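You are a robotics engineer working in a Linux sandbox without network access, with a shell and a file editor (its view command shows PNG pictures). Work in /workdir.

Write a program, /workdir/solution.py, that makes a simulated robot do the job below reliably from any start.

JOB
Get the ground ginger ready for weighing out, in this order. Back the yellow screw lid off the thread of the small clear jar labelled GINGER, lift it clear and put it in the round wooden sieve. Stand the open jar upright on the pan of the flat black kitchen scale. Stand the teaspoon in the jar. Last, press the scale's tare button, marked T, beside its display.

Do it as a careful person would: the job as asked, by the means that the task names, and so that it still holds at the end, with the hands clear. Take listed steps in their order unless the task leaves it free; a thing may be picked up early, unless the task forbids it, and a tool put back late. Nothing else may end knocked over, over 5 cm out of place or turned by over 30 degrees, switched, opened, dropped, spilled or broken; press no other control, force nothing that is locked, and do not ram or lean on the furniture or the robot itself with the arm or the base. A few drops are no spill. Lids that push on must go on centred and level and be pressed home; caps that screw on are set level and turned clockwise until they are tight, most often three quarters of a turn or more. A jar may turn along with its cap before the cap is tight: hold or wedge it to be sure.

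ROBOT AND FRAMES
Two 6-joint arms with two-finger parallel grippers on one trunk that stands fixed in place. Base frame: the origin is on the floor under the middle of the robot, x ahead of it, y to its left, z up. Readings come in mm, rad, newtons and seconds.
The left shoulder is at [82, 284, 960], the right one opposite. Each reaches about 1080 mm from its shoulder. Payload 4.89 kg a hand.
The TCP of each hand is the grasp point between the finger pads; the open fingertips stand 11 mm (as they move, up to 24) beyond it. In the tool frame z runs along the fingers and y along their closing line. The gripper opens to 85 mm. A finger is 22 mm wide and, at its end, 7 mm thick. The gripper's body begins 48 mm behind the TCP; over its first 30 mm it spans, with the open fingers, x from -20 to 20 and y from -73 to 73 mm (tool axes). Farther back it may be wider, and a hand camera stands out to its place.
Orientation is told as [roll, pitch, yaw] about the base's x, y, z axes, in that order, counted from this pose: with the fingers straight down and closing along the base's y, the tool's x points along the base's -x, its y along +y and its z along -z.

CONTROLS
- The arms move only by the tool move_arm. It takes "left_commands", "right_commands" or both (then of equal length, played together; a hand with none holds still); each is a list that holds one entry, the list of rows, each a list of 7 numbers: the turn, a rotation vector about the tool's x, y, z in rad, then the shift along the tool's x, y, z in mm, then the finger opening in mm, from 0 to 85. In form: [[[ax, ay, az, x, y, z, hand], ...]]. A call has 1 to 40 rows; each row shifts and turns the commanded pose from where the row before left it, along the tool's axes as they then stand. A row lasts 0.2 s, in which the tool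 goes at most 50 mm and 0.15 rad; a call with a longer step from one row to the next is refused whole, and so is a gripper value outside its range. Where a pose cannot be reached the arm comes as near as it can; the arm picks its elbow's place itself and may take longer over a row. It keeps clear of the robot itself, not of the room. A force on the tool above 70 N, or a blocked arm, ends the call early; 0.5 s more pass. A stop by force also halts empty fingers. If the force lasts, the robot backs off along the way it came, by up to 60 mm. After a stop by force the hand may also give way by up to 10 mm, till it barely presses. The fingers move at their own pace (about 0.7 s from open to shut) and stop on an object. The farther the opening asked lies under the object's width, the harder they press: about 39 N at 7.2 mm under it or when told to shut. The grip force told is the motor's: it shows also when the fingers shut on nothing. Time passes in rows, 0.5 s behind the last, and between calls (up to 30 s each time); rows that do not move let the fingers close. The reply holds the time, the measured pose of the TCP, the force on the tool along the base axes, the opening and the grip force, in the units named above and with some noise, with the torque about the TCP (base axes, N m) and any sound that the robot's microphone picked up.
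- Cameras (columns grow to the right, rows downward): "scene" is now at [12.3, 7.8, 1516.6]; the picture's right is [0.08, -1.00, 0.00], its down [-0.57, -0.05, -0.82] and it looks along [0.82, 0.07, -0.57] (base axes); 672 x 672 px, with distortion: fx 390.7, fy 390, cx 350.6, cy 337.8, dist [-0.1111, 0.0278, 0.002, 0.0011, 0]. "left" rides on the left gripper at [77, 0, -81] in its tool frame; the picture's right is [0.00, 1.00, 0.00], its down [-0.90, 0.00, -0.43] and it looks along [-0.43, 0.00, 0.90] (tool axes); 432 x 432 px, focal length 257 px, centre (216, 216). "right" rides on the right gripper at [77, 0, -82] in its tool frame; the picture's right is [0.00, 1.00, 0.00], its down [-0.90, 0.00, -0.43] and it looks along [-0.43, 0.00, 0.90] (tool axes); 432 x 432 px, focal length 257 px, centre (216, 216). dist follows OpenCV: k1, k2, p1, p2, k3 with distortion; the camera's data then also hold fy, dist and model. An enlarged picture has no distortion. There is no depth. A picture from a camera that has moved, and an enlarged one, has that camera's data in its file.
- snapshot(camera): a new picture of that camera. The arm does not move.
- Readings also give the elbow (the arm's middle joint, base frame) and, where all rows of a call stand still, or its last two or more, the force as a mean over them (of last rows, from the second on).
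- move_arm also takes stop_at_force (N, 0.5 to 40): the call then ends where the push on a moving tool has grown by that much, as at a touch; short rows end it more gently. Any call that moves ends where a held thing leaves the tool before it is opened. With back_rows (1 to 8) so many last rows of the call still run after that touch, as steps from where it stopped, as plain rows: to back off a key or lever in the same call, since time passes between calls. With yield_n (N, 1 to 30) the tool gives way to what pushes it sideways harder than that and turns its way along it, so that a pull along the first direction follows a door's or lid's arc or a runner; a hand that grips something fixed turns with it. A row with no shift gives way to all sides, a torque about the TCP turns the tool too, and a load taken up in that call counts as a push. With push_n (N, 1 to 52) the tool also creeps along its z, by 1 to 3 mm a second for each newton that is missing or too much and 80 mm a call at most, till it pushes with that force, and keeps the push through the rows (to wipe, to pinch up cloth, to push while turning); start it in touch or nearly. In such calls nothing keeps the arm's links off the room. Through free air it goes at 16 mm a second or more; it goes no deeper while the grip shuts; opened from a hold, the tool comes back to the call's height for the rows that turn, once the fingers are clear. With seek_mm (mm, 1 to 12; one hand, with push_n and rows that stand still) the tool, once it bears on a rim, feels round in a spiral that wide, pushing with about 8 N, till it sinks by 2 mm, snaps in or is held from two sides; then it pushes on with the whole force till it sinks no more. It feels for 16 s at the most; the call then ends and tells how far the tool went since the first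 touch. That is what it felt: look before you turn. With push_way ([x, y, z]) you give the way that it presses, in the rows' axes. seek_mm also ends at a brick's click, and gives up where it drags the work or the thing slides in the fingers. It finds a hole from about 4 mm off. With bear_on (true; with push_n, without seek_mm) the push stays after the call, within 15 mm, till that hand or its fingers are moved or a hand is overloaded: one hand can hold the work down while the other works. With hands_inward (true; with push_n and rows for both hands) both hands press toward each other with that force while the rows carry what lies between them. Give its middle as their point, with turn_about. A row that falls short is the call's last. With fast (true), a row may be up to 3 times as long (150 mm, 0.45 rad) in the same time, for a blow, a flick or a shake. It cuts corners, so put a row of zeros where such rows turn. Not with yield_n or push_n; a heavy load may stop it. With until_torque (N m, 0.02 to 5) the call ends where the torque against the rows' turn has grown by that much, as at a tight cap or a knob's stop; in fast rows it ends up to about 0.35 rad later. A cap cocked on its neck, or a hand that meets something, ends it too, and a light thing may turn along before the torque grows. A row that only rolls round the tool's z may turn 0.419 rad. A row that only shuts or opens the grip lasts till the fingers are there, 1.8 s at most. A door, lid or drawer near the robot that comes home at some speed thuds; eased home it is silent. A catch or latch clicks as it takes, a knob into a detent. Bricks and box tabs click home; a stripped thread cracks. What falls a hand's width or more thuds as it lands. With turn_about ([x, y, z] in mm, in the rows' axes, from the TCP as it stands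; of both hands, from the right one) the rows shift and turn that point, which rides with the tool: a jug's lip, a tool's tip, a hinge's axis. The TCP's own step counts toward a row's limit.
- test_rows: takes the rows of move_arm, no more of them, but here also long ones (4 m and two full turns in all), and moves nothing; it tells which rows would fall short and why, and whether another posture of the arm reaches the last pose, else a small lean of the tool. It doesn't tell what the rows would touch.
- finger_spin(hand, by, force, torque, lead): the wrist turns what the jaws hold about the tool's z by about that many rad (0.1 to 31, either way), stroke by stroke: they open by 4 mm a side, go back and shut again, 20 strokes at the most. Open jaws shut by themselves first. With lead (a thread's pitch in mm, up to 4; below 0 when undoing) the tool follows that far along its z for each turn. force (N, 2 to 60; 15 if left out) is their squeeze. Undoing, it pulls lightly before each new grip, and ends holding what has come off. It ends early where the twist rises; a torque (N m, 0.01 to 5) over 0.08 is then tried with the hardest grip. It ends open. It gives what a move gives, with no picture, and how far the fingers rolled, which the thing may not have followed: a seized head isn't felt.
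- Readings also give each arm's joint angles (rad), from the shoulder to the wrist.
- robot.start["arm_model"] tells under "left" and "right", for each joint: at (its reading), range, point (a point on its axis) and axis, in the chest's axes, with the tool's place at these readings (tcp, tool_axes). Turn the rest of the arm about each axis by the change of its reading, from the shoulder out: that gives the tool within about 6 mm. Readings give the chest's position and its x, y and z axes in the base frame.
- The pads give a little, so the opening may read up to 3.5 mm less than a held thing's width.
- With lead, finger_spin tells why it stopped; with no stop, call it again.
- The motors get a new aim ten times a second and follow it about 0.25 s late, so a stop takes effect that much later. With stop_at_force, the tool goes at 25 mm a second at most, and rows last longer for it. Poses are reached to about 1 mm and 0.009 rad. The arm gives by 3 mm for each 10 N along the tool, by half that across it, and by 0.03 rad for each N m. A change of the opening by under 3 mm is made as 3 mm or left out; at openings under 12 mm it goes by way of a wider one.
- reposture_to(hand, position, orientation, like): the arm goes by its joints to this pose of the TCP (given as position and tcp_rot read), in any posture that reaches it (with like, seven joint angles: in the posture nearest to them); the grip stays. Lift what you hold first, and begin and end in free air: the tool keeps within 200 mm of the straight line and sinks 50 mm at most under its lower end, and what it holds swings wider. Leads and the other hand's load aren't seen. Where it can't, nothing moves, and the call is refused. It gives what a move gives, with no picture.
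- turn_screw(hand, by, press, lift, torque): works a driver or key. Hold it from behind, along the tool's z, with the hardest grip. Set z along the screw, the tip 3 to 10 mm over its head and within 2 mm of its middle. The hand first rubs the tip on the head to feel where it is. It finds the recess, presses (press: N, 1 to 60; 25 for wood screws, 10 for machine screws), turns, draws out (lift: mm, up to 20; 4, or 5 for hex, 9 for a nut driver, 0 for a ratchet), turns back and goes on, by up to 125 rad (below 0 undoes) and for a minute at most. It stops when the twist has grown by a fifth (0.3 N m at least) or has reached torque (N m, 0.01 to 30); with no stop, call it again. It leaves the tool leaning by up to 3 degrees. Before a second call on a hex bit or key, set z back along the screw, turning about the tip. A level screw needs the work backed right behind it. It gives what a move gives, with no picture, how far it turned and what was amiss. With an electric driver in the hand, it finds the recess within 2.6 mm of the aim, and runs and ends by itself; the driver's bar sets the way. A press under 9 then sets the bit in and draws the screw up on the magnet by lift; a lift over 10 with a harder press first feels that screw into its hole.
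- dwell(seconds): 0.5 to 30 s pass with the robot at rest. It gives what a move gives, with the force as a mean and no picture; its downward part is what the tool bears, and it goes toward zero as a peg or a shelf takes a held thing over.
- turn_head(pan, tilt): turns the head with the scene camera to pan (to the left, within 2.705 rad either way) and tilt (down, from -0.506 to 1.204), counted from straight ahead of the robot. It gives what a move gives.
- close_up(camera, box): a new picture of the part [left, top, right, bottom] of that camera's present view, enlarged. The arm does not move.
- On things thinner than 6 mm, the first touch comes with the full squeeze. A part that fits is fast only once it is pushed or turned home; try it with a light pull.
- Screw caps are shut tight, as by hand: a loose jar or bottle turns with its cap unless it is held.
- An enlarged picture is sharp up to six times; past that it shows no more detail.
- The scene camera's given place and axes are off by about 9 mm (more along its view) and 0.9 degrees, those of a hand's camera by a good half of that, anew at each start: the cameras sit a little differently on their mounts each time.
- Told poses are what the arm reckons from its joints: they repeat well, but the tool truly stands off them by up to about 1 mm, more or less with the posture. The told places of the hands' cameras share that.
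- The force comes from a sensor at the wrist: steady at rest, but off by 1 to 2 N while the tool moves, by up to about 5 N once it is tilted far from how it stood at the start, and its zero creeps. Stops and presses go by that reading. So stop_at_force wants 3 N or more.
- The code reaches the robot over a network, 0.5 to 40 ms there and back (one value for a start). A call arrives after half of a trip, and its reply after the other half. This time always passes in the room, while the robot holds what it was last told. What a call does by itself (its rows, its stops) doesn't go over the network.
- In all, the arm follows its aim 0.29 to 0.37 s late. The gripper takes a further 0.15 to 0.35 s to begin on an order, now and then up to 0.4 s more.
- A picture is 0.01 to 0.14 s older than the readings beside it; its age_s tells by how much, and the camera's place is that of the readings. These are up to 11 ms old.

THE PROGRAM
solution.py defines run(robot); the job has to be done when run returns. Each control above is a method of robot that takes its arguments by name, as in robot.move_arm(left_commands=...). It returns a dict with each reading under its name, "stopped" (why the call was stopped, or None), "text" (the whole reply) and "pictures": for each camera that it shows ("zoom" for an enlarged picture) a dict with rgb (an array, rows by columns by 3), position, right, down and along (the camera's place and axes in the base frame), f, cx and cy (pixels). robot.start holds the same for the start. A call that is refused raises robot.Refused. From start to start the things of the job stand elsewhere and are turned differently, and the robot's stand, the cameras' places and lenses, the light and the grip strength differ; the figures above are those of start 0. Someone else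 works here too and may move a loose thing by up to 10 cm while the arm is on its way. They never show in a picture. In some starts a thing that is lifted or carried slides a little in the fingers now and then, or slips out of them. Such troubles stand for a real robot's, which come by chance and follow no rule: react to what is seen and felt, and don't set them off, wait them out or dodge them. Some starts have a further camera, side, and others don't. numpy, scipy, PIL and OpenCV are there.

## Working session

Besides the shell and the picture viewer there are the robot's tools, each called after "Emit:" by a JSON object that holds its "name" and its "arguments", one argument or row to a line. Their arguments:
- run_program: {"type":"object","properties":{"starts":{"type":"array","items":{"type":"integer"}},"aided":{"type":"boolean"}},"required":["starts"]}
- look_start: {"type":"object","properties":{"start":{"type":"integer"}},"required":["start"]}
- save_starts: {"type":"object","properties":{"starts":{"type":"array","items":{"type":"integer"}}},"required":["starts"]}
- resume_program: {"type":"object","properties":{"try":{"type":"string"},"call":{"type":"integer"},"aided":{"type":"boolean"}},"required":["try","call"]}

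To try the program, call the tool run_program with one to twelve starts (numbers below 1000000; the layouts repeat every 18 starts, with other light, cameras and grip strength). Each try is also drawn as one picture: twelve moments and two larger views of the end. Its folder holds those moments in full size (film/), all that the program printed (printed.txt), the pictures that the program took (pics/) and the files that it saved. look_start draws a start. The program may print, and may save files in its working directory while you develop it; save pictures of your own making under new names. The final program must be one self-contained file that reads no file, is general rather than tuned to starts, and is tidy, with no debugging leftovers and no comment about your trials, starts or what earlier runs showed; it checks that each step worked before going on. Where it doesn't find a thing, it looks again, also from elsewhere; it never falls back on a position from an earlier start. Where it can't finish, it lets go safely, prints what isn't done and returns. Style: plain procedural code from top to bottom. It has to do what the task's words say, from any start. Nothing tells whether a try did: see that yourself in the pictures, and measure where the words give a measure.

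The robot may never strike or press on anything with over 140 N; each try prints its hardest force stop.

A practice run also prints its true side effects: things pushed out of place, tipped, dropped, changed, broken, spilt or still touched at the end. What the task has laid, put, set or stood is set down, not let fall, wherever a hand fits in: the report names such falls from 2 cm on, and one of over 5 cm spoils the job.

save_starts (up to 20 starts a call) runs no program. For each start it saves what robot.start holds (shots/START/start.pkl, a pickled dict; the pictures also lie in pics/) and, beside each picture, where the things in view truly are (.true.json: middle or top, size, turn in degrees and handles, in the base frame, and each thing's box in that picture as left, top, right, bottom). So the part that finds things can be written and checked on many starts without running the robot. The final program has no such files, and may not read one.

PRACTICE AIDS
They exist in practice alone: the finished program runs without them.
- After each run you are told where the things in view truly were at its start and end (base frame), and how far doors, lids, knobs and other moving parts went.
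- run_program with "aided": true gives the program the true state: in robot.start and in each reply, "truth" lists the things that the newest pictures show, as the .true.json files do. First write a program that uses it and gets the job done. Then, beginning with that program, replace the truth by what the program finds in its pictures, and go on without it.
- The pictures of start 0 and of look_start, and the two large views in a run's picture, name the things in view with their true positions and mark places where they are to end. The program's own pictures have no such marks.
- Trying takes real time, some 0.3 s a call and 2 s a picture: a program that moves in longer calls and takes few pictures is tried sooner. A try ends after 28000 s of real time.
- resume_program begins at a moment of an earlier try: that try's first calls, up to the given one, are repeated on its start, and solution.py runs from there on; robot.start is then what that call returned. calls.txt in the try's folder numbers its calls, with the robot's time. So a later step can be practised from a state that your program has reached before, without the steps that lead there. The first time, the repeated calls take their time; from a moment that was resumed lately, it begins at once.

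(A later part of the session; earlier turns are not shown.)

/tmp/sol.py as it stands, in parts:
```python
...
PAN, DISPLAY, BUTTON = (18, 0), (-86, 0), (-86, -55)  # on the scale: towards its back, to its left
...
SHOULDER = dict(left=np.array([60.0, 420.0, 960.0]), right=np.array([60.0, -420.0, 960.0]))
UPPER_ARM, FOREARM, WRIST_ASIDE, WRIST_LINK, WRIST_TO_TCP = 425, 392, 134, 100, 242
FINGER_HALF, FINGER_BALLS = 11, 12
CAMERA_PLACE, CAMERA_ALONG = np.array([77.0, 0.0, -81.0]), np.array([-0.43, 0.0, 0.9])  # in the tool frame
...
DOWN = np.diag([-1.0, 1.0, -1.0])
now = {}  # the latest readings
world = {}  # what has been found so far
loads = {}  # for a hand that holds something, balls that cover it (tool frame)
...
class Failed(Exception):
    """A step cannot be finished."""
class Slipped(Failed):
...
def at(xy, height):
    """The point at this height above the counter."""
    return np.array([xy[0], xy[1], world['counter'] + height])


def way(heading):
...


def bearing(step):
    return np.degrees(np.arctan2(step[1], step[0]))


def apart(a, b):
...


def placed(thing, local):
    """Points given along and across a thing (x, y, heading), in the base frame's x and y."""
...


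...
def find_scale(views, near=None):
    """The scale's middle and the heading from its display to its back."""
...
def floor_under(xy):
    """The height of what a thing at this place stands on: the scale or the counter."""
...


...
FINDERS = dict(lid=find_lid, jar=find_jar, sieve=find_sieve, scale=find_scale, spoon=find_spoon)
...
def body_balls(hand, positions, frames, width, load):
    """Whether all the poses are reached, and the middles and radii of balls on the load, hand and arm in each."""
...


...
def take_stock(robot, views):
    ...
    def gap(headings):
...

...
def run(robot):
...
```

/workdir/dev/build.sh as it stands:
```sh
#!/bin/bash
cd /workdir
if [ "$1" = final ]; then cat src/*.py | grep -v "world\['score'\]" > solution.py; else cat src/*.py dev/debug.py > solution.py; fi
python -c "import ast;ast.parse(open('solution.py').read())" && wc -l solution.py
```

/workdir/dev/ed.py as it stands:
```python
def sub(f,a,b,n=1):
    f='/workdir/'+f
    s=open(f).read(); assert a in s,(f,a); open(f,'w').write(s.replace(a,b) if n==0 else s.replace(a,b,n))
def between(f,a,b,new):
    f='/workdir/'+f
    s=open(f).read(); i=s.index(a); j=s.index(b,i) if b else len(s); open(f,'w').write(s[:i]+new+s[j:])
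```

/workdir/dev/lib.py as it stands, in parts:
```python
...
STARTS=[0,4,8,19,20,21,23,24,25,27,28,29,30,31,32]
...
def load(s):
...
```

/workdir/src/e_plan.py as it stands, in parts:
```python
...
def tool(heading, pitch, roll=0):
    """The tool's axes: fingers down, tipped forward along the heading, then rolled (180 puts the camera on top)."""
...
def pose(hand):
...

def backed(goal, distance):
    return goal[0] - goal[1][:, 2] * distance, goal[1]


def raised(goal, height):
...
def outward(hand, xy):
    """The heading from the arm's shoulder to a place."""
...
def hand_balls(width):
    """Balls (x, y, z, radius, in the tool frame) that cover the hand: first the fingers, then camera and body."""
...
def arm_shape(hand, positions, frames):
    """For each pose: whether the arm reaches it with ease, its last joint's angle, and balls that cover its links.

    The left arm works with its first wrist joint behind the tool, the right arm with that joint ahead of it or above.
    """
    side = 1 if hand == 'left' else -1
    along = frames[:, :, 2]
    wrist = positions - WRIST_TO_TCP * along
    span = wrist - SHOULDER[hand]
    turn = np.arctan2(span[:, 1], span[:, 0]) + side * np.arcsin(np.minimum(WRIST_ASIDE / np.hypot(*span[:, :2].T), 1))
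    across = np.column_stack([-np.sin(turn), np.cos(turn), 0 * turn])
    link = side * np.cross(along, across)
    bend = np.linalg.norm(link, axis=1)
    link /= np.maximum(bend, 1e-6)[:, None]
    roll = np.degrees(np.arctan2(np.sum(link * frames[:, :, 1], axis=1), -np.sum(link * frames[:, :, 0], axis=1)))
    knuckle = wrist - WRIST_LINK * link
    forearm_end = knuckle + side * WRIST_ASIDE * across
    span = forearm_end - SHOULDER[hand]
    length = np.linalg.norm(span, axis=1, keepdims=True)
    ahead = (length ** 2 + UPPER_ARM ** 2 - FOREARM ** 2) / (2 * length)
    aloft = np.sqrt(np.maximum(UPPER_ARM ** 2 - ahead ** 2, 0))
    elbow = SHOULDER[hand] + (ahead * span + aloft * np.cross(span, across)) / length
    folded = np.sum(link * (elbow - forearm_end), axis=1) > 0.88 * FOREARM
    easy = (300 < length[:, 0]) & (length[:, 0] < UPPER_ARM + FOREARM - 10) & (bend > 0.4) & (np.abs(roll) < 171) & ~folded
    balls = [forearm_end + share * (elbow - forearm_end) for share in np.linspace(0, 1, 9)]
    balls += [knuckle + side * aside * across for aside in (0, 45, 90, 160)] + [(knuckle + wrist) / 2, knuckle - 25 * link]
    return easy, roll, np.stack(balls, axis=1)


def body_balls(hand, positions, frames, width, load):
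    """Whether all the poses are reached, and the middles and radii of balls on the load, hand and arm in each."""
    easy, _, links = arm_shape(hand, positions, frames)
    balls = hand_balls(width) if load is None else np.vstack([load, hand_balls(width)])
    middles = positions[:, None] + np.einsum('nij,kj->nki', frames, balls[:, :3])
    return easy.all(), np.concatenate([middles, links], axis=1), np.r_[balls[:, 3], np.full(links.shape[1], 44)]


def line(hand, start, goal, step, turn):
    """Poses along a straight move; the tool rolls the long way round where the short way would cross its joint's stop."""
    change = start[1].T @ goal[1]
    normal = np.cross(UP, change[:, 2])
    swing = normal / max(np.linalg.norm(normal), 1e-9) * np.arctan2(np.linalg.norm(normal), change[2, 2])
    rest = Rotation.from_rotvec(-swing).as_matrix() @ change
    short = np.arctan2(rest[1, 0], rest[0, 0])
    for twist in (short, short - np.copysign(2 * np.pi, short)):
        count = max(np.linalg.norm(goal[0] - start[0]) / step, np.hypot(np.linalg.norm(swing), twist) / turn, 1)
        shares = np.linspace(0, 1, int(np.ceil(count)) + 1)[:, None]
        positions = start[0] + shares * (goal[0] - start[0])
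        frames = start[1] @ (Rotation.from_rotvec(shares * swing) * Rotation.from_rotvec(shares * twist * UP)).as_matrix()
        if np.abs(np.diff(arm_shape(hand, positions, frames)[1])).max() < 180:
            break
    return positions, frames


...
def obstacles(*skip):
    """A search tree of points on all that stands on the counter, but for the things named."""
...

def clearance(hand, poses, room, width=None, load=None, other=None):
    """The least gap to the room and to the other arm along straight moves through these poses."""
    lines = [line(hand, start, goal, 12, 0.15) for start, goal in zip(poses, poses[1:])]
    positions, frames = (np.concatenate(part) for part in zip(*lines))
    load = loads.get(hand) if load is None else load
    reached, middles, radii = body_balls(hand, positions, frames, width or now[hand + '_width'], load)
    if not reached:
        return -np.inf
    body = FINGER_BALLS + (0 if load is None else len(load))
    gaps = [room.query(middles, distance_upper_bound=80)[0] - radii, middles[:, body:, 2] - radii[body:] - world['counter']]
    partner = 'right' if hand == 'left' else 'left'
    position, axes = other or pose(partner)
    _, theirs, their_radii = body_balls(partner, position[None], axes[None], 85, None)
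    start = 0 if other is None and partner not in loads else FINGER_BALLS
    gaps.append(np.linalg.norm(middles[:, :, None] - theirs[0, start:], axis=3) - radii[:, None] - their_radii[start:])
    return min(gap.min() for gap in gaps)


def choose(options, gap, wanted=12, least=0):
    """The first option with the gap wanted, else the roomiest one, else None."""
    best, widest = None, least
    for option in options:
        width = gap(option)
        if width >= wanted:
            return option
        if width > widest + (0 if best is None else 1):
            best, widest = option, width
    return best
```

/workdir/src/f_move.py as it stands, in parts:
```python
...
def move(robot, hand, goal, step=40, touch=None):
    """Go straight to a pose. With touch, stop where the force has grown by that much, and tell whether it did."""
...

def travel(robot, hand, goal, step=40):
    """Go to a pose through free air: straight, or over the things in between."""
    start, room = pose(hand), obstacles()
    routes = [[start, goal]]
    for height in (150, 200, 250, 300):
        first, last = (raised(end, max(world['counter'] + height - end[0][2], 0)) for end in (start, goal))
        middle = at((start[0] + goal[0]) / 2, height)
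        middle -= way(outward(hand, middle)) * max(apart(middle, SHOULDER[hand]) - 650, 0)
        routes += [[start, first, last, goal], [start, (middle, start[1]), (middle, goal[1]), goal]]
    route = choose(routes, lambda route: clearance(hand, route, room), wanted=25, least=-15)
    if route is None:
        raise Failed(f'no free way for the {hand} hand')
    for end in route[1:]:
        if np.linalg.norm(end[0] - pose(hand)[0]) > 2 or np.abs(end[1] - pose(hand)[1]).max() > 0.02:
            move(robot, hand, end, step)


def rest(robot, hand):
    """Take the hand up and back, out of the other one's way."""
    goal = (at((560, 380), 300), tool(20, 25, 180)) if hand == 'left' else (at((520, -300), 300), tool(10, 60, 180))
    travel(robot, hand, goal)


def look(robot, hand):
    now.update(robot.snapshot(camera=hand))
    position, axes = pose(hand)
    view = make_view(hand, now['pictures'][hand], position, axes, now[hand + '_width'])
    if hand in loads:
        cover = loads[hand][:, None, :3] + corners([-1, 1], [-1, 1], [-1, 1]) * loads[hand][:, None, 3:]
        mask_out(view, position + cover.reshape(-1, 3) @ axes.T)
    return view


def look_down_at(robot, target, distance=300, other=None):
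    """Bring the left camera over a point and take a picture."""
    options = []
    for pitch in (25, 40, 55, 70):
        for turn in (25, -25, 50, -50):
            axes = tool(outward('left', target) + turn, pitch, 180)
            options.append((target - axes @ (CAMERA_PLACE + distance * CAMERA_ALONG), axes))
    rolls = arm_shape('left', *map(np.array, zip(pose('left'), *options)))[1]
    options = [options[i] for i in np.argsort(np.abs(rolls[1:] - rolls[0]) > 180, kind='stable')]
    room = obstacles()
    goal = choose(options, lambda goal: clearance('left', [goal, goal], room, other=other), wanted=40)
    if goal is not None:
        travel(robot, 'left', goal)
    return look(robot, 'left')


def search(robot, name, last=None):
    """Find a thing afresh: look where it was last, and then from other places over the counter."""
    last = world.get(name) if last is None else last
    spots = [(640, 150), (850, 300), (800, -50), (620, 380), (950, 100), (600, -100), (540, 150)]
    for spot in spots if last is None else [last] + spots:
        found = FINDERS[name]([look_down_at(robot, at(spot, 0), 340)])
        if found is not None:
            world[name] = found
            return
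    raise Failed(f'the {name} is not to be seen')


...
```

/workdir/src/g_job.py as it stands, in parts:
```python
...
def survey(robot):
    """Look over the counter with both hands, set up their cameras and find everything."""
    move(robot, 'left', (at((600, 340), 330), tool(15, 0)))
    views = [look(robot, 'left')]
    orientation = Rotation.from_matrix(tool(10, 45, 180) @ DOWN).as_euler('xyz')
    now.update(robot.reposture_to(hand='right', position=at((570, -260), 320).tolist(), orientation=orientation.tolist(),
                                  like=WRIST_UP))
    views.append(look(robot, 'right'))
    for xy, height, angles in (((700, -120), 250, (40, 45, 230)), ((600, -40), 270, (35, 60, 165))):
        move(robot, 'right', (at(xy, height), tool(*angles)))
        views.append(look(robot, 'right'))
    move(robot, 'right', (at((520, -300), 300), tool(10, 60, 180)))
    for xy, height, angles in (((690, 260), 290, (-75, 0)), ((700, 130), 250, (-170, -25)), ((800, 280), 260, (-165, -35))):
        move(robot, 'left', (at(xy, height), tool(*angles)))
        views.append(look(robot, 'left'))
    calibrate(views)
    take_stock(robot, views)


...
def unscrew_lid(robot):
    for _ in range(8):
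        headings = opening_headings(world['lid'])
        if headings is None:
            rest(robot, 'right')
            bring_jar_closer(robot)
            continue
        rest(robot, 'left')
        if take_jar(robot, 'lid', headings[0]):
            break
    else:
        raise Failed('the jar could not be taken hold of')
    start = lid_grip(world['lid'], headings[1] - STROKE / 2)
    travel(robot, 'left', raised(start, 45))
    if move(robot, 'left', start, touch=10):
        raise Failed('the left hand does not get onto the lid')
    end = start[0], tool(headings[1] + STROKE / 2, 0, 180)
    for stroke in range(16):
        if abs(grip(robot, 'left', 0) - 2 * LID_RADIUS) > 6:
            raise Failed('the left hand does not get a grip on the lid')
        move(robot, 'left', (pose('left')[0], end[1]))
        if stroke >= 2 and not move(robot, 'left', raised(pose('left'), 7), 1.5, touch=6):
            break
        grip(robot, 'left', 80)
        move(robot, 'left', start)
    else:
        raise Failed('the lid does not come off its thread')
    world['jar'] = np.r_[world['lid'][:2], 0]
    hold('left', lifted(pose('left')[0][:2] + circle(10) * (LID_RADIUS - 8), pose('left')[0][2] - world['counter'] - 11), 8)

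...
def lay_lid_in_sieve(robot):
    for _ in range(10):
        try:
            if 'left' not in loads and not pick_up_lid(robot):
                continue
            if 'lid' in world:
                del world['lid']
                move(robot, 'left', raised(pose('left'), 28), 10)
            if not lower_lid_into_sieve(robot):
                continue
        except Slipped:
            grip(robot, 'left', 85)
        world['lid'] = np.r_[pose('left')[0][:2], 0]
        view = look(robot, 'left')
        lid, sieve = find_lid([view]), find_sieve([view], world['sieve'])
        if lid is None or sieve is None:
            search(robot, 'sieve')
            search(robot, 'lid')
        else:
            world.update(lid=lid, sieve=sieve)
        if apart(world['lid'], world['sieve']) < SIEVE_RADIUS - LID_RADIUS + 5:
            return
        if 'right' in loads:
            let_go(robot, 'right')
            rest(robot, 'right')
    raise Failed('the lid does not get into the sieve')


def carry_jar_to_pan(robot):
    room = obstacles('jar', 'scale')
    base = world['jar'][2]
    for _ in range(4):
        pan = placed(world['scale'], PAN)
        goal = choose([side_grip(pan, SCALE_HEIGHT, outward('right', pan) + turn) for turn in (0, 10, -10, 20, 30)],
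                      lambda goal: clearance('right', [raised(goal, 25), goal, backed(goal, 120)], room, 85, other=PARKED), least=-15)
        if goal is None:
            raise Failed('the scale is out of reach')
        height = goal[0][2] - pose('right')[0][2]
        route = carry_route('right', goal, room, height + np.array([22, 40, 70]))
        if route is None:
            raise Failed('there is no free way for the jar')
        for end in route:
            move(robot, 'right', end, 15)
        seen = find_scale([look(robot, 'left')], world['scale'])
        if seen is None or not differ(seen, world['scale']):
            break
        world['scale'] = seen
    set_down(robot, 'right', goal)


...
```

```bash
cd /workdir; grep -A0 -E "^ *(85|83) " runs/014_start25/calls.txt | cut -c1-600; python - <<'E'
import sys; sys.path.insert(0,'dev')
from ed import *
between('src/f_move.py','def travel(','def rest(','''def free_route(hand, goal):
    """Poses that lead the hand through free air to a goal: straight, or over the things in between; else None."""
    start, room = pose(hand), obstacles()
    routes = [[start, goal]]
    for height in (150, 200, 250, 300):
        first, last = (raised(end, max(world['counter'] + height - end[0][2], 0)) for end in (start, goal))
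        middle = at((start[0] + goal[0]) / 2, height)
        middle -= way(outward(hand, middle)) * max(apart(middle, SHOULDER[hand]) - 650, 0)
        routes += [[start, first, last, goal], [start, (middle, start[1]), (middle, goal[1]), goal]]
    routes += [[start, backed(start, back), resting(hand), backed(goal, back), goal] for back in (0, 60)]
    return choose(routes, lambda route: clearance(hand, route, room), wanted=25, least=-15)


def travel(robot, hand, goal):
    route = free_route(hand, goal)
    if route is None:
        raise Failed(f'no free way for the {hand} hand')
    for end in route[1:]:
        if np.linalg.norm(end[0] - pose(hand)[0]) > 2 or np.abs(end[1] - pose(hand)[1]).max() > 0.02:
            move(robot, hand, end)


''')
between('src/f_move.py','def rest(','def look(','''def rest(robot, hand):
    travel(robot, hand, resting(hand))


''')
sub('src/e_plan.py','def backed(','''def resting(hand):
    """A pose that is up and back, out of the other hand's way."""
    return (at((560, 380), 300), tool(20, 25, 180)) if hand == 'left' else (at((520, -300), 300), tool(10, 60, 180))


def backed(''')
between('src/f_move.py','def look_down_at(','def search(','''def look_down_at(robot, target, distance=300):
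    """Bring the left camera over a point, or as near to that as there is room for, and take a picture."""
    options = []
    for pitch in (25, 40, 55, 70):
        for turn in (25, -25, 50, -50):
            axes = tool(outward('left', target) + turn, pitch, 180)
            options.append((target - axes @ (CAMERA_PLACE + distance * CAMERA_ALONG), axes))
    rolls = arm_shape('left', *map(np.array, zip(pose('left'), *options)))[1]
    room = obstacles()
    for i in np.argsort(np.abs(rolls[1:] - rolls[0]) > 180, kind='stable'):
        if clearance('left', [options[i]] * 2, room) > 45 and free_route('left', options[i]):
            travel(robot, 'left', options[i])
            break
    return look(robot, 'left')


''')
sub('src/g_job.py',"raised(pose('left'), 7), 1.5, touch=6)","raised(pose('left'), 18), 1.5, touch=6)")
sub('src/g_job.py',"move(robot, 'left', raised(pose('left'), 28), 10)","move(robot, 'left', raised(pose('left'), 18), 10)")
sub('src/g_job.py',"seen = find_scale([look(robot, 'left')], world['scale'])","seen = find_scale([look_down_at(robot, at(pan, 0), 400)], world['scale'])")
between('src/g_job.py',"        pan = placed(world['scale'], PAN)\n        seen = find_scale([look_down_at(robot, at(pan, 0), 400, side","        try:\n            carry_jar_to_pan","        rest(robot, 'left')\n")
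sub('src/g_job.py',"    move(robot, 'right', (at((520, -300), 300), tool(10, 60, 180)))\n","    move(robot, 'right', resting('right'))\n")
E
```

```text
83 139.6 s move_arm
--
85 141.0 s move_arm
```

```bash
cd /workdir; cat > dev/cache_worlds.py <<'E'
import sys; sys.path.insert(0,'dev')
exec(open('dev/lib.py').read())
W={}
def search(robot,name,last=None): print('miss',name)
for s in STARTS:
    V,T=load(s); take_stock(None,V[:7]); W[s%18]={k:v for k,v in world.items()}
    if 'spoon' not in world: t=T['teaspoon']; W[s%18]['spoon']=np.r_[t['centre'][:2],t['turn']]; print(t)
for f in sorted(glob.glob('runs/*/views.pkl')):
    s=int(f.split('start')[1].split('/')[0])
    if s%18 not in W:
        d=pickle.load(open(f,'rb'))
        if len(d['views'])>7 and 'clutter' in d['world']:
            w=dict(d['views'][7]['world']); w.update({k:d['world'][k] for k in('clutter','bare','edge')}); W[s%18]=w
pickle.dump(W,open('dev/worlds.pkl','wb')); print(sorted(W))
E
python dev/cache_worlds.py
cat > dev/mock.py <<'E'
"""kinematic mock: planning only.  python dev/mock.py [-v] [-p] layout[:seed] ..."""
import sys, copy, glob, pickle, time, traceback
_src=''.join(open(f).read() for f in sorted(glob.glob('/workdir/src/*.py')))
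open('/tmp/sol.py','w').write(_src); exec(compile(_src,'/tmp/sol.py','exec'))
np.set_printoptions(precision=0,suppress=True,linewidth=200)
W=pickle.load(open('/workdir/dev/worlds.pkl','rb'))
V='-v' in sys.argv; P='-p' in sys.argv
def stack():
    f,n=sys._getframe(1),[]
    while f: n.append(f.f_code.co_name); f=f.f_back
    return n
class Mock:
    class Refused(Exception): pass
    def __init__(s,w,rng):
        s.w=w; s.rng=rng; s.t=0; s.calls=0; s.held={}; s.strokes=0; s.notes=[]; s.injar=False
        s.T={k:np.array(w[k],float) for k in('lid','sieve','scale','spoon')}; s.T['jar']=np.r_[w['lid'][:2],0]; s.off=False
        s.p=dict(left=(np.array([800,280,1160.]),tool(-165,-35)),right=(np.array([520,-300,1200.]),tool(10,60,180))); s.wd=dict(left=85,right=85)
        s.victim=rng.choice(['jar','jar','spoon','spoon','sieve','scale']) if P else None
        s.start=s.read()
    def read(s,stopped=None):
        r=dict(stopped=stopped,t=s.t)
        for h in s.p:
            r[h+'_position']=s.p[h][0].tolist(); r[h+'_tcp_rot']=Rotation.from_matrix(s.p[h][1]@DOWN).as_euler('xyz').tolist(); r[h+'_width']=s.wd[h]; r[h+'_force']=[0,0,0]
        return r
    def person(s,h):
        v=s.victim
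        if v is None or v in s.held.values() or np.linalg.norm(s.p[h][0]-at(s.T[v],30))>150: return
        if v=='jar' and s.off or v=='scale' and floor_under(s.T['jar']) or v=='sieve' and s.T['lid'][2]<50: return
        if h in s.held and v in('jar','spoon') or 'right' in s.held and v=='jar': return
        sv=dict(world); world.update({k:x for k,x in s.T.items() if k!='lid'}); room=obstacles(v,'lid')
        for _ in range(60):
            d=way(s.rng.uniform(0,360))[:2]*s.rng.uniform(40,100); x=s.T[v].copy(); x[:2]+=d; world[v]=x
            pts=obstacles(*[k for k in 'lid jar sieve scale spoon fan clutter'.split() if k!=v]).data
            if room.query(pts)[0].min()>10 and pts[:,0].min()>world['edge']:
                s.T[v]=x; s.notes.append(f'{v} moved to {x}')
                if v=='jar': s.T['lid'][:2]=x[:2]
                break
        world.clear(); world.update(sv); s.victim=None
    def move_arm(s,left_commands=None,right_commands=None,stop_at_force=None,**kw):
        h='left' if left_commands else 'right'; rows=np.array((left_commands or right_commands)[0]); st=stack(); s.calls+=1; s.t+=len(rows)*.2+1
        p,R=s.p[h]; p0=p; stopped=None
        if stop_at_force and 'set_down' in st:
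            s.sd=getattr(s,'sd',0)+1
            if s.sd%2==0: return s.read('touch')
        if stop_at_force and st[3]=='unscrew_lid' and s.wd[h]<75:
            s.strokes+=1
            if s.strokes<2: return s.read('touch')
            s.off=True; s.held[h]='lid'
        P_,F_=[p],[R]
        for r in rows:
            assert np.linalg.norm(r[3:6])<=50 and np.linalg.norm(r[:3])<=.15
            p=p+R@r[3:6]; R=R@Rotation.from_rotvec(r[:3]).as_matrix(); P_.append(p); F_.append(R)
        easy,roll,_=arm_shape(h,np.array(P_),np.array(F_))
        if not easy.all(): s.notes.append(f'hard {h} {st[3:6]}')
        o='left' if h=='right' else 'right'
        _,a,ra=body_balls(h,np.array(P_),np.array(F_),s.wd[h],None); _,b,rb=body_balls(o,s.p[o][0][None],s.p[o][1][None],s.wd[o],None)
        g=(np.linalg.norm(a[:,:,None]-b[0],axis=3)-ra[:,None]-rb).min()
        if g<(20 if 'unscrew_lid' not in st and 'lay_lid_in_sieve' not in st else 2): s.notes.append(f'arms {g:.0f} {h} {st[3:6]}')
        s.p[h]=p,R
        if h in s.held:
            k=s.held[h]; s.T[k][:2]+=(p-p0)[:2]
            if k=='jar' and not s.off: s.T['lid'][:2]=s.T[k][:2]
            if k=='spoon': s.T[k][2]+=bearing(R[:,1])-bearing(F_[0][:,1]); s.T[k][:2]=p[:2]
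        w=rows[-1][6]
        if w==0 and s.wd[h]>1 and h not in s.held:
            s.wd[h]=0
            if apart(p,s.T['jar'])<12 and p[2]<1030:
                s.wd[h]=69.5
                if not(h=='left' and 'right' in s.held): s.held[h]='jar'
            elif apart(p,s.T['spoon'])<45 and p[2]<960: s.wd[h]=7; s.held[h]='spoon'
        elif w>0:
            s.wd[h]=w; k=s.held.pop(h,None)
            if k=='lid': s.T['lid'][2]=30
            if k=='jar': s.T['jar'][2]=18*(apart(s.T['jar'],s.T['scale'])<60)
            if k=='spoon' and p[2]>980: s.injar=True
        s.person(h)
        if V: print(s.calls,h[0],'<'.join(st[3:6]),p,len(rows),'w',s.wd[h],'gap %.0f'%g)
        return s.read(stopped)
    def dwell(s,seconds): return s.read()
def survey(robot): world.update(copy.deepcopy(robot.w))
def look(robot,hand):
    p,R=pose(hand); return dict(hand=hand,place=p+R@CAMERA_PLACE,along=R@CAMERA_ALONG)
def _f(name):
    def f(views,near=None):
        if name=='spoon' and M.injar: return None
        x=M.T[name].copy(); d=at(x,30)-views[0]['place']
        if d@views[0]['along']/np.linalg.norm(d)<np.cos(np.radians(38)):
            if V: print('   not in view',name)
            return None
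        x[:2]+=M.rng.normal(0,1,2); return x
    return f
for _k in list(FINDERS): FINDERS[_k]=globals()['find_'+_k]=_f(_k)
def likeness(a,b,pts): return .5 if M.injar else 1
def writing_width(v): return 28
exec(open('/workdir/dev/mock_extra.py').read())
_print=print
def one(arg):
    global M,print
    l,seed=(list(map(int,arg.split(':')))+[0])[:2]
    for d in(now,world,loads,opening): d.clear()
    M=Mock(W[l],np.random.default_rng(seed*100+l)); out=[]; t=time.time()
    if not V: print=lambda *a:out.append(' '.join(map(str,a)))
    try: run(M)
    except Exception: out.append(traceback.format_exc()[-600:])
    print=_print
    return f'{arg} calls {M.calls} t {M.t:.0f} cpu {time.time()-t:.0f} '+' | '.join([o for o in out if not o.startswith('Done')]+list(dict.fromkeys(M.notes)))
args=[a for a in sys.argv[1:] if a[0]!='-']
if not args: args=[str(l) for l in sorted(W)]
elif args[0][0]==':': args=[f'{l}{a}' for a in args for l in sorted(W)]
if V: [print(one(a)) for a in args]
else:
    import multiprocessing as mp
    with mp.Pool(2) as pool:
        for r in pool.imap(one,args): print(r[:420],flush=True)
E
touch dev/mock_extra.py; export OMP_NUM_THREADS=1 OPENBLAS_NUM_THREADS=1; time python dev/mock.py
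```

```text
[0, 1, 2, 3, 4, 5, 6, 7, 8, 9, 10, 11, 12, 13, 14]
0 calls 71 t 158 cpu 0 
1 calls 68 t 147 cpu 0 
2 calls 70 t 148 cpu 0 
3 calls 68 t 145 cpu 0 
4 calls 67 t 142 cpu 0 
5 calls 80 t 164 cpu 0 
6 calls 70 t 150 cpu 0 
7 calls 52 t 105 cpu 0 Not done: stand the jar on the scale, stand the spoon in the jar, press the tare button (no free way for the left hand). | The left hand stays where it is: no free way for the left hand. | The right hand stays where it is: no free way for the right hand. | hard left ['let_go', 'lower_lid_into_sieve', 'lay_lid_in_sieve']
8 calls 80 t 172 cpu 0 
9 calls 69 t 144 cpu 0 
10 calls 80 t 166 cpu 0 
11 calls 68 t 156 cpu 0 
12 calls 83 t 194 cpu 0 
13 calls 68 t 150 cpu 0 
14 calls 68 t 149 cpu 0 
real	0m3.617s
user	0m6.228s
sys	0m0.165s
```

```bash
cd /workdir; python - <<'E'
import sys; sys.path.insert(0,'dev')
from ed import *
sub('src/e_plan.py','"""For each pose: whether the arm reaches it with ease, its last','"""For each pose: with what ease the arm reaches it (as a gap), its last')
between('src/e_plan.py','    folded = np.sum','    balls = [forearm_end','''    fold = np.sum(link * (elbow - forearm_end), axis=1)
    ease = np.min([length[:, 0] - 290, 3 * (UPPER_ARM + FOREARM - 6 - length[:, 0]), 200 * (bend - 0.35),
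                   3 * (174 - np.abs(roll)), 0.9 * FOREARM - fold], axis=0)
''')
sub('src/e_plan.py','return easy, roll','return ease, roll')
between('src/e_plan.py','def body_balls','def line(','''def body_balls(hand, positions, frames, width, load):
    """The middles, in each pose, and the radii of balls that cover the load, the hand and the arm."""
    links = arm_shape(hand, positions, frames)[2]
    balls = hand_balls(width) if load is None else np.vstack([load, hand_balls(width)])
    middles = positions[:, None] + np.einsum('nij,kj->nki', frames, balls[:, :3])
    return np.concatenate([middles, links], axis=1), np.r_[balls[:, 3], np.full(links.shape[1], 44)]


''')
between('src/e_plan.py','def clearance(','def choose(','''def clearance(hand, poses, room, width=None, other=None):
    """The least gap to the room, to the other arm and to the arm's limits along straight moves through these poses.

    Parts of the arm that are hardly moved from where they are now count as having more room than they do.
    """
    lines = [line(hand, start, goal, 12, 0.15) for start, goal in zip(poses, poses[1:])]
    positions, frames = (np.concatenate(part) for part in zip((pose(hand)[0][None], pose(hand)[1][None]), *lines))
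    ease = arm_shape(hand, positions, frames)[0][1:].min()
    if ease < -15:
        return -np.inf
    middles, radii = body_balls(hand, positions, frames, width or now[hand + '_width'], loads.get(hand))
    radii = radii - np.maximum(20 - np.linalg.norm(middles[1:] - middles[0], axis=2), 0)
    middles, body = middles[1:], FINGER_BALLS + len(loads.get(hand, ()))
    gaps = [room.query(middles, distance_upper_bound=100)[0] - radii, (middles[..., 2] - radii - world['counter'])[:, body:]]
    partner = 'right' if hand == 'left' else 'left'
    position, axes = other or pose(partner)
    theirs, their_radii = body_balls(partner, position[None], axes[None], 85, None)
    between = np.linalg.norm(middles[:, :, None] - theirs[0], axis=3) - radii[..., None] - their_radii
    if other or partner in loads:
        between = between[..., FINGER_BALLS:]
    return min(ease, between.min(), *(gap.min() for gap in gaps)) if between.min() > 0 else -np.inf


''')
s=open('dev/mock.py').read()
s=s.replace("if not easy.all():","if easy.min()<-3:").replace("_,a,ra=body","a,ra=body").replace("_,b,rb=body","b,rb=body")
open('dev/mock.py','w').write(s)
E
export OMP_NUM_THREADS=1 OPENBLAS_NUM_THREADS=1; python dev/mock.py; python dev/mock.py -p :1 :2 :3 :4 :5 :6 | grep -E "Not|hard|arms|Trace|Error"
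```

```text
0 calls 69 t 160 cpu 1 
1 calls 67 t 151 cpu 1 
2 calls 68 t 157 cpu 1 
3 calls 67 t 159 cpu 1 
4 calls 67 t 147 cpu 1 
5 calls 79 t 173 cpu 1 
6 calls 68 t 162 cpu 1 
7 calls 92 t 210 cpu 1 
8 calls 79 t 174 cpu 1 
9 calls 69 t 160 cpu 1 
10 calls 79 t 174 cpu 1 
11 calls 68 t 161 cpu 1 
12 calls 80 t 192 cpu 1 
13 calls 67 t 153 cpu 1 
14 calls 67 t 153 cpu 1 
4:5 calls 70 t 165 cpu 1 scale moved to [825. -40.   0.] | arms 17 right ['carry_jar_to_pan', 'stand_jar_on_scale', 'run'] | arms 17 left ['travel', 'look_down_at', 'carry_jar_to_pan']
```

```bash
cd /workdir; dev/build.sh
```

```text
1252 solution.py
```

Emit:
{"name": "run_program", "arguments": {
  "starts": [8,23,25,30,33,34,35],
  "aided": true
}}

```text
start 8: the program ran to its end; ended at 246 s after 140 calls; force stops 0; side effects: green mug was pushed out of place; scale was pushed out of place; picture: runs/015_start8/film.png
truly, at the start (base frame, mm): ginger jar middle [850.0, 324.0, 950.0], turned 172.0 degrees; screw lid of the ginger jar middle [850.0, 324.0, 996.0], turned 172.0 degrees; drum sieve middle [1026.0, 302.0, 931.0], turned 5.0 degrees; kitchen scale pan top [768.0, -100.0, 918.0], turned -90.0 degrees; teaspoon middle [768.0, 91.0, 907.0], turned -86.0 degrees; kitchen scale tare button middle [664.0, -155.0, 919.0], slid to -0.0 (shut 0.0, open 2.0); sponge middle [650.0, 280.0, 916.0]
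truly, at the end (base frame, mm): ginger jar middle [773.0, -202.0, 950.0], turned 125.0 degrees; screw lid of the ginger jar middle [1030.0, 302.0, 923.0], turned 41.0 degrees; drum sieve middle [1026.0, 302.0, 931.0], turned 5.0 degrees; kitchen scale pan top [720.0, -313.0, 918.0], turned -114.0 degrees; teaspoon middle [755.0, -205.0, 976.0], turned 46.0 degrees; kitchen scale tare button middle [602.0, -321.0, 919.0], slid to -0.0 (shut 0.0, open 2.0); sponge middle [650.0, 280.0, 916.0]; batch card middle [650.0, 470.0, 901.0], turned -88.0 degrees; mug middle [657.0, -435.0, 947.0], turned -156.0 degrees; kitchen scale middle [703.0, -306.0, 909.0], turned -114.0 degrees; rubber stamp middle [820.0, 420.0, 939.0], turned -80.0 degrees; ink pad middle [634.0, 660.0, 906.0], turned 0.0 degrees; desk fan vanes middle [915.0, 613.0, 1165.0], turned to 0.0 degrees (shut 0.0, open 180.0); lid of the ink pad middle [706.0, 660.0, 905.0], turned to 180.0 degrees (shut 0.0, open 180.0)
truly, parts that move: kitchen scale tare button slides from 0 (shut) to 2 (open) mm: -0 at the start, -0 to -0 on the way, -0 at the end; desk fan vanes turns from 0 (shut) to 180 (open) degrees: 0 at the start, 0 to 0 on the way, 0 at the end; desk fan speed dial turns from 0 (shut) to 120 (open) degrees: 0 at the start, 0 to 0 on the way, 0 at the end; top drawer slides from 0 (shut) to 455 (open) mm: 0 at the start, 0 to 0 on the way, 0 at the end; second drawer slides from 0 (shut) to 455 (open) mm: 0 at the start, 0 to 0 on the way, 0 at the end; lid of the ink pad turns from 0 (shut) to 180 (open) degrees: 180 at the start, 180 to 180 on the way, 180 at the end; kettle switch turns from 0 (shut) to 14 (open) degrees: 0 at the start, 0 to 0 on the way, 0 at the end; kettle lid turns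 from 0 (shut) to 82 (open) degrees: -0 at the start, -0 to -0 on the way, -0 at the end
Done: find the things.
Done: unscrew the lid.
Done: put the lid in the sieve.
Done: stand the jar on the scale.
Not done: stand the spoon in the jar, press the tare button (the spoon is not to be seen).

start 23: the program ran to its end; ended at 224 s after 127 calls; force stops 0; side effects: none; picture: runs/015_start23/film.png
truly, at the start (base frame, mm): ginger jar middle [832.0, 81.0, 950.0], turned -123.0 degrees; screw lid of the ginger jar middle [832.0, 81.0, 996.0], turned -123.0 degrees; drum sieve middle [930.0, 230.0, 931.0], turned 0.0 degrees; kitchen scale pan top [768.0, -150.0, 918.0], turned -90.0 degrees; teaspoon middle [617.0, 27.0, 907.0], turned 121.0 degrees; phone stand middle [-1518.0, 1534.0, 895.0], turned -173.0 degrees; kitchen scale tare button middle [664.0, -205.0, 919.0], slid to -0.0 (shut 0.0, open 2.0); sponge middle [650.0, 230.0, 916.0]; batch card middle [650.0, 420.0, 901.0], turned -88.0 degrees
truly, at the end (base frame, mm): ginger jar middle [770.0, -151.0, 968.0], turned -139.0 degrees; screw lid of the ginger jar middle [930.0, 230.0, 923.0], turned 126.0 degrees; drum sieve middle [930.0, 230.0, 931.0], turned 0.0 degrees; kitchen scale pan top [768.0, -150.0, 918.0], turned -90.0 degrees; teaspoon middle [782.0, -157.0, 991.0], turned 143.0 degrees; phone stand middle [-1518.0, 1534.0, 895.0], turned -173.0 degrees; kitchen scale tare button middle [664.0, -205.0, 919.0], slid to -0.0 (shut 0.0, open 2.0); batch card middle [650.0, 420.0, 901.0], turned -88.0 degrees; sponge middle [650.0, 230.0, 916.0]; mug middle [680.0, -430.0, 947.0], turned -160.0 degrees; rubber stamp middle [820.0, 370.0, 939.0], turned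 -80.0 degrees; ink pad middle [634.0, 610.0, 906.0], turned 0.0 degrees; kitchen scale middle [750.0, -150.0, 909.0], turned -90.0 degrees; desk fan vanes middle [915.0, 563.0, 1165.0], turned to 0.0 degrees (shut 0.0, open 180.0); lid of the ink pad middle [706.0, 610.0, 905.0], turned to 180.0 degrees (shut 0.0, open 180.0)
truly, parts that move: kitchen scale tare button slides from 0 (shut) to 2 (open) mm: -0 at the start, -0 to 1.6 on the way, -0 at the end; desk fan vanes turns from 0 (shut) to 180 (open) degrees: 0 at the start, 0 to 0 on the way, 0 at the end; lid of the ink pad turns from 0 (shut) to 180 (open) degrees: 180 at the start, 180 to 180 on the way, 180 at the end; desk fan speed dial turns from 0 (shut) to 120 (open) degrees: 0 at the start, 0 to 0 on the way, 0 at the end; left cupboard door turns from 0 (shut) to 108 (open) degrees: 0 at the start, 0 to 0 on the way, 0 at the end
Done: find the things.
Done: unscrew the lid.
Done: put the lid in the sieve.
Done: stand the jar on the scale.
Done: stand the spoon in the jar.
Done: press the tare button.

start 25: the program ran to its end; ended at 248 s after 142 calls; force stops 0; side effects: none; picture: runs/015_start25/film.png
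truly, at the start (base frame, mm): ginger jar middle [819.0, 314.0, 950.0], turned 15.0 degrees; screw lid of the ginger jar middle [819.0, 314.0, 996.0], turned 15.0 degrees; drum sieve middle [980.0, 330.0, 931.0], turned 0.0 degrees; kitchen scale pan top [818.0, -50.0, 918.0], turned -90.0 degrees; teaspoon middle [858.0, 101.0, 907.0], turned 175.0 degrees; phone stand middle [-1492.0, 1845.0, 895.0], turned -151.0 degrees; kitchen scale tare button middle [714.0, -105.0, 919.0], slid to -0.0 (shut 0.0, open 2.0)
truly, at the end (base frame, mm): ginger jar middle [819.0, -52.0, 968.0], turned -2.0 degrees; screw lid of the ginger jar middle [981.0, 331.0, 923.0], turned -92.0 degrees; drum sieve middle [980.0, 330.0, 931.0], turned 0.0 degrees; kitchen scale pan top [818.0, -50.0, 918.0], turned -90.0 degrees; teaspoon middle [830.0, -59.0, 992.0], turned 140.0 degrees; phone stand middle [-1492.0, 1845.0, 895.0], turned -151.0 degrees; kitchen scale tare button middle [714.0, -105.0, 919.0], slid to -0.0 (shut 0.0, open 2.0); sponge middle [700.0, 330.0, 916.0]; mug middle [730.0, -330.0, 947.0], turned -160.0 degrees; batch card middle [700.0, 520.0, 901.0], turned -88.0 degrees; rubber stamp middle [870.0, 470.0, 939.0], turned -80.0 degrees
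truly, parts that move: kitchen scale tare button slides from 0 (shut) to 2 (open) mm: -0 at the start, -0 to 1.6 on the way, -0 at the end; desk fan vanes turns from 0 (shut) to 180 (open) degrees: 0 at the start, 0 to 0 on the way, 0 at the end; desk fan speed dial turns from 0 (shut) to 120 (open) degrees: 0 at the start, 0 to 0 on the way, 0 at the end; left cupboard door turns from 0 (shut) to 108 (open) degrees: 0 at the start, 0 to 0 on the way, 0 at the end
Done: find the things.
Done: unscrew the lid.
Done: put the lid in the sieve.
Done: stand the jar on the scale.
Done: stand the spoon in the jar.
Done: press the tare button.

start 30: the program ran to its end; ended at 238 s after 128 calls; force stops 0; side effects: none; picture: runs/015_start30/film.png
truly, at the start (base frame, mm): ginger jar middle [870.0, 86.0, 950.0], turned 180.0 degrees; screw lid of the ginger jar middle [870.0, 86.0, 996.0], turned 180.0 degrees; drum sieve middle [1030.0, 278.0, 931.0], turned 169.0 degrees; kitchen scale pan top [818.0, -100.0, 918.0], turned -90.0 degrees; teaspoon middle [721.0, 163.0, 907.0], turned 16.0 degrees; phone stand middle [-1441.0, 1659.0, 895.0], turned 108.0 degrees; kitchen scale tare button middle [714.0, -155.0, 919.0], slid to -0.0 (shut 0.0, open 2.0); sponge middle [700.0, 280.0, 916.0]
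truly, at the end (base frame, mm): ginger jar middle [822.0, -99.0, 968.0], turned 170.0 degrees; screw lid of the ginger jar middle [1027.0, 280.0, 923.0], turned 28.0 degrees; drum sieve middle [1030.0, 278.0, 931.0], turned 169.0 degrees; kitchen scale pan top [818.0, -100.0, 918.0], turned -90.0 degrees; teaspoon middle [832.0, -110.0, 991.0], turned 146.0 degrees; phone stand middle [-1441.0, 1659.0, 895.0], turned 108.0 degrees; kitchen scale tare button middle [714.0, -155.0, 919.0], slid to -0.0 (shut 0.0, open 2.0); sponge middle [700.0, 280.0, 916.0]; batch card middle [700.0, 470.0, 901.0], turned -88.0 degrees; mug middle [730.0, -380.0, 947.0], turned -160.0 degrees; rubber stamp middle [870.0, 420.0, 939.0], turned -80.0 degrees; ink pad middle [684.0, 660.0, 906.0], turned 0.0 degrees; kitchen scale middle [800.0, -100.0, 909.0], turned -90.0 degrees
truly, parts that move: kitchen scale tare button slides from 0 (shut) to 2 (open) mm: -0 at the start, -0 to 1.7 on the way, -0 at the end; desk fan vanes turns from 0 (shut) to 180 (open) degrees: 0 at the start, 0 to 0 on the way, 0 at the end; desk fan speed dial turns from 0 (shut) to 120 (open) degrees: 0 at the start, 0 to 0 on the way, 0 at the end; lid of the ink pad turns from 0 (shut) to 180 (open) degrees: 180 at the start, 180 to 180 on the way, 180 at the end; second drawer slides from 0 (shut) to 455 (open) mm: 0 at the start, 0 to 0 on the way, 0 at the end
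Done: find the things.
Done: unscrew the lid.
Done: put the lid in the sieve.
Done: stand the jar on the scale.
Done: stand the spoon in the jar.
Done: press the tare button.

start 33: the program ran to its end; ended at 213 s after 126 calls; force stops 0; side effects: none; picture: runs/015_start33/film.png
truly, at the start (base frame, mm): ginger jar middle [776.0, 303.0, 950.0], turned -64.0 degrees; screw lid of the ginger jar middle [776.0, 303.0, 996.0], turned -64.0 degrees; drum sieve middle [930.0, 330.0, 931.0], turned 0.0 degrees; kitchen scale pan top [768.0, -50.0, 918.0], turned -90.0 degrees; teaspoon middle [594.0, 129.0, 907.0], turned 110.0 degrees; phone stand middle [-1302.0, 1819.0, 895.0], turned 31.0 degrees; kitchen scale tare button middle [664.0, -105.0, 919.0], slid to -0.0 (shut 0.0, open 2.0); sponge middle [650.0, 330.0, 916.0]
truly, at the end (base frame, mm): ginger jar middle [768.0, -51.0, 968.0], turned -80.0 degrees; screw lid of the ginger jar middle [929.0, 330.0, 923.0], turned -174.0 degrees; drum sieve middle [930.0, 330.0, 931.0], turned 0.0 degrees; kitchen scale pan top [768.0, -50.0, 918.0], turned -90.0 degrees; teaspoon middle [777.0, -54.0, 990.0], turned 155.0 degrees; phone stand middle [-1302.0, 1819.0, 895.0], turned 31.0 degrees; kitchen scale tare button middle [664.0, -105.0, 919.0], slid to -0.0 (shut 0.0, open 2.0); sponge middle [650.0, 330.0, 916.0]; mug middle [680.0, -330.0, 947.0], turned -160.0 degrees; batch card middle [650.0, 520.0, 901.0], turned -88.0 degrees; rubber stamp middle [820.0, 470.0, 939.0], turned -80.0 degrees; kitchen scale middle [750.0, -50.0, 909.0], turned -90.0 degrees; ink pad middle [634.0, 710.0, 906.0], turned 0.0 degrees
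truly, parts that move: kitchen scale tare button slides from 0 (shut) to 2 (open) mm: -0 at the start, -0 to 1.7 on the way, -0 at the end; kettle lid turns from 0 (shut) to 82 (open) degrees: -0 at the start, -0 to -0 on the way, -0 at the end; desk fan vanes turns from 0 (shut) to 180 (open) degrees: 0 at the start, 0 to 0 on the way, 0 at the end; desk fan speed dial turns from 0 (shut) to 120 (open) degrees: 0 at the start, 0 to 0 on the way, 0 at the end; second drawer slides from 0 (shut) to 455 (open) mm: 0 at the start, 0 to 0 on the way, 0 at the end; left cupboard door turns from 0 (shut) to 108 (open) degrees: 0 at the start, 0 to 0 on the way, 0 at the end
Done: find the things.
Done: unscrew the lid.
Done: put the lid in the sieve.
Done: stand the jar on the scale.
Done: stand the spoon in the jar.
Done: press the tare button.

start 34: the program ran to its end; ended at 209 s after 115 calls; force stops 0; side effects: none; picture: runs/015_start34/film.png
truly, at the start (base frame, mm): ginger jar middle [762.0, 198.0, 950.0], turned 167.0 degrees; screw lid of the ginger jar middle [762.0, 198.0, 996.0], turned 167.0 degrees; drum sieve middle [930.0, 230.0, 931.0], turned 0.0 degrees; kitchen scale pan top [768.0, -150.0, 918.0], turned -90.0 degrees; teaspoon middle [839.0, 80.0, 907.0], turned 24.0 degrees; kitchen scale tare button middle [664.0, -205.0, 919.0], slid to -0.0 (shut 0.0, open 2.0); sponge middle [650.0, 230.0, 916.0]; batch card middle [650.0, 420.0, 901.0], turned -88.0 degrees
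truly, at the end (base frame, mm): ginger jar middle [767.0, -152.0, 968.0], turned 135.0 degrees; screw lid of the ginger jar middle [931.0, 232.0, 923.0], turned 41.0 degrees; drum sieve middle [930.0, 230.0, 931.0], turned 0.0 degrees; kitchen scale pan top [768.0, -150.0, 918.0], turned -90.0 degrees; teaspoon middle [774.0, -160.0, 988.0], turned 140.0 degrees; kitchen scale tare button middle [664.0, -205.0, 919.0], slid to -0.0 (shut 0.0, open 2.0); batch card middle [650.0, 420.0, 901.0], turned -88.0 degrees; sponge middle [650.0, 230.0, 916.0]; mug middle [680.0, -430.0, 947.0], turned -160.0 degrees; rubber stamp middle [820.0, 370.0, 939.0], turned -80.0 degrees; ink pad middle [634.0, 610.0, 906.0], turned 0.0 degrees; kitchen scale middle [750.0, -150.0, 909.0], turned -90.0 degrees; desk fan vanes middle [915.0, 563.0, 1165.0], turned to 0.0 degrees (shut 0.0, open 180.0); lid of the ink pad middle [706.0, 610.0, 905.0], turned to 180.0 degrees (shut 0.0, open 180.0)
truly, parts that move: kitchen scale tare button slides from 0 (shut) to 2 (open) mm: -0 at the start, -0 to 1.7 on the way, -0 at the end; desk fan vanes turns from 0 (shut) to 180 (open) degrees: 0 at the start, 0 to 0 on the way, 0 at the end; lid of the ink pad turns from 0 (shut) to 180 (open) degrees: 180 at the start, 180 to 180 on the way, 180 at the end; desk fan speed dial turns from 0 (shut) to 120 (open) degrees: 0 at the start, 0 to 0 on the way, 0 at the end; top drawer slides from 0 (shut) to 455 (open) mm: 0 at the start, 0 to 0 on the way, 0 at the end; second drawer slides from 0 (shut) to 455 (open) mm: 0 at the start, 0 to 0 on the way, 0 at the end
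Done: find the things.
Done: unscrew the lid.
Done: put the lid in the sieve.
Done: stand the jar on the scale.
Done: stand the spoon in the jar.
Done: press the tare button.

start 35: the program ran to its end; ended at 206 s after 117 calls; force stops 0; side effects: none; picture: runs/015_start35/film.png
truly, at the start (base frame, mm): ginger jar middle [816.0, 138.0, 950.0], turned 168.0 degrees; screw lid of the ginger jar middle [816.0, 138.0, 996.0], turned 168.0 degrees; drum sieve middle [930.0, 280.0, 931.0], turned 0.0 degrees; kitchen scale pan top [768.0, -100.0, 918.0], turned -90.0 degrees; teaspoon middle [699.0, 124.0, 907.0], turned 122.0 degrees; phone stand middle [-1482.0, 1575.0, 895.0], turned 171.0 degrees; kitchen scale tare button middle [664.0, -155.0, 919.0], slid to -0.0 (shut 0.0, open 2.0)
truly, at the end (base frame, mm): ginger jar middle [769.0, -101.0, 968.0], turned 156.0 degrees; screw lid of the ginger jar middle [933.0, 280.0, 923.0], turned 74.0 degrees; drum sieve middle [930.0, 280.0, 931.0], turned 0.0 degrees; kitchen scale pan top [768.0, -100.0, 918.0], turned -90.0 degrees; teaspoon middle [782.0, -98.0, 992.0], turned -170.0 degrees; phone stand middle [-1482.0, 1575.0, 895.0], turned 171.0 degrees; kitchen scale tare button middle [664.0, -155.0, 919.0], slid to -0.0 (shut 0.0, open 2.0); sponge middle [650.0, 280.0, 916.0]; mug middle [680.0, -380.0, 947.0], turned -160.0 degrees; batch card middle [650.0, 470.0, 901.0], turned -88.0 degrees; rubber stamp middle [820.0, 420.0, 939.0], turned -80.0 degrees; ink pad middle [634.0, 660.0, 906.0], turned 0.0 degrees; kitchen scale middle [750.0, -100.0, 909.0], turned -90.0 degrees; desk fan vanes middle [915.0, 613.0, 1165.0], turned to 0.0 degrees (shut 0.0,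 open 180.0); lid of the ink pad middle [706.0, 660.0, 905.0], turned to 180.0 degrees (shut 0.0, open 180.0)
truly, parts that move: kitchen scale tare button slides from 0 (shut) to 2 (open) mm: -0 at the start, -0 to 1.6 on the way, -0 at the end; desk fan vanes turns from 0 (shut) to 180 (open) degrees: 0 at the start, 0 to 0 on the way, 0 at the end; lid of the ink pad turns from 0 (shut) to 180 (open) degrees: 180 at the start, 180 to 180 on the way, 180 at the end; desk fan speed dial turns from 0 (shut) to 120 (open) degrees: 0 at the start, 0 to 0 on the way, 0 at the end
Done: find the things.
Done: unscrew the lid.
Done: put the lid in the sieve.
Done: stand the jar on the scale.
Done: stand the spoon in the jar.
Done: press the tare button.
```

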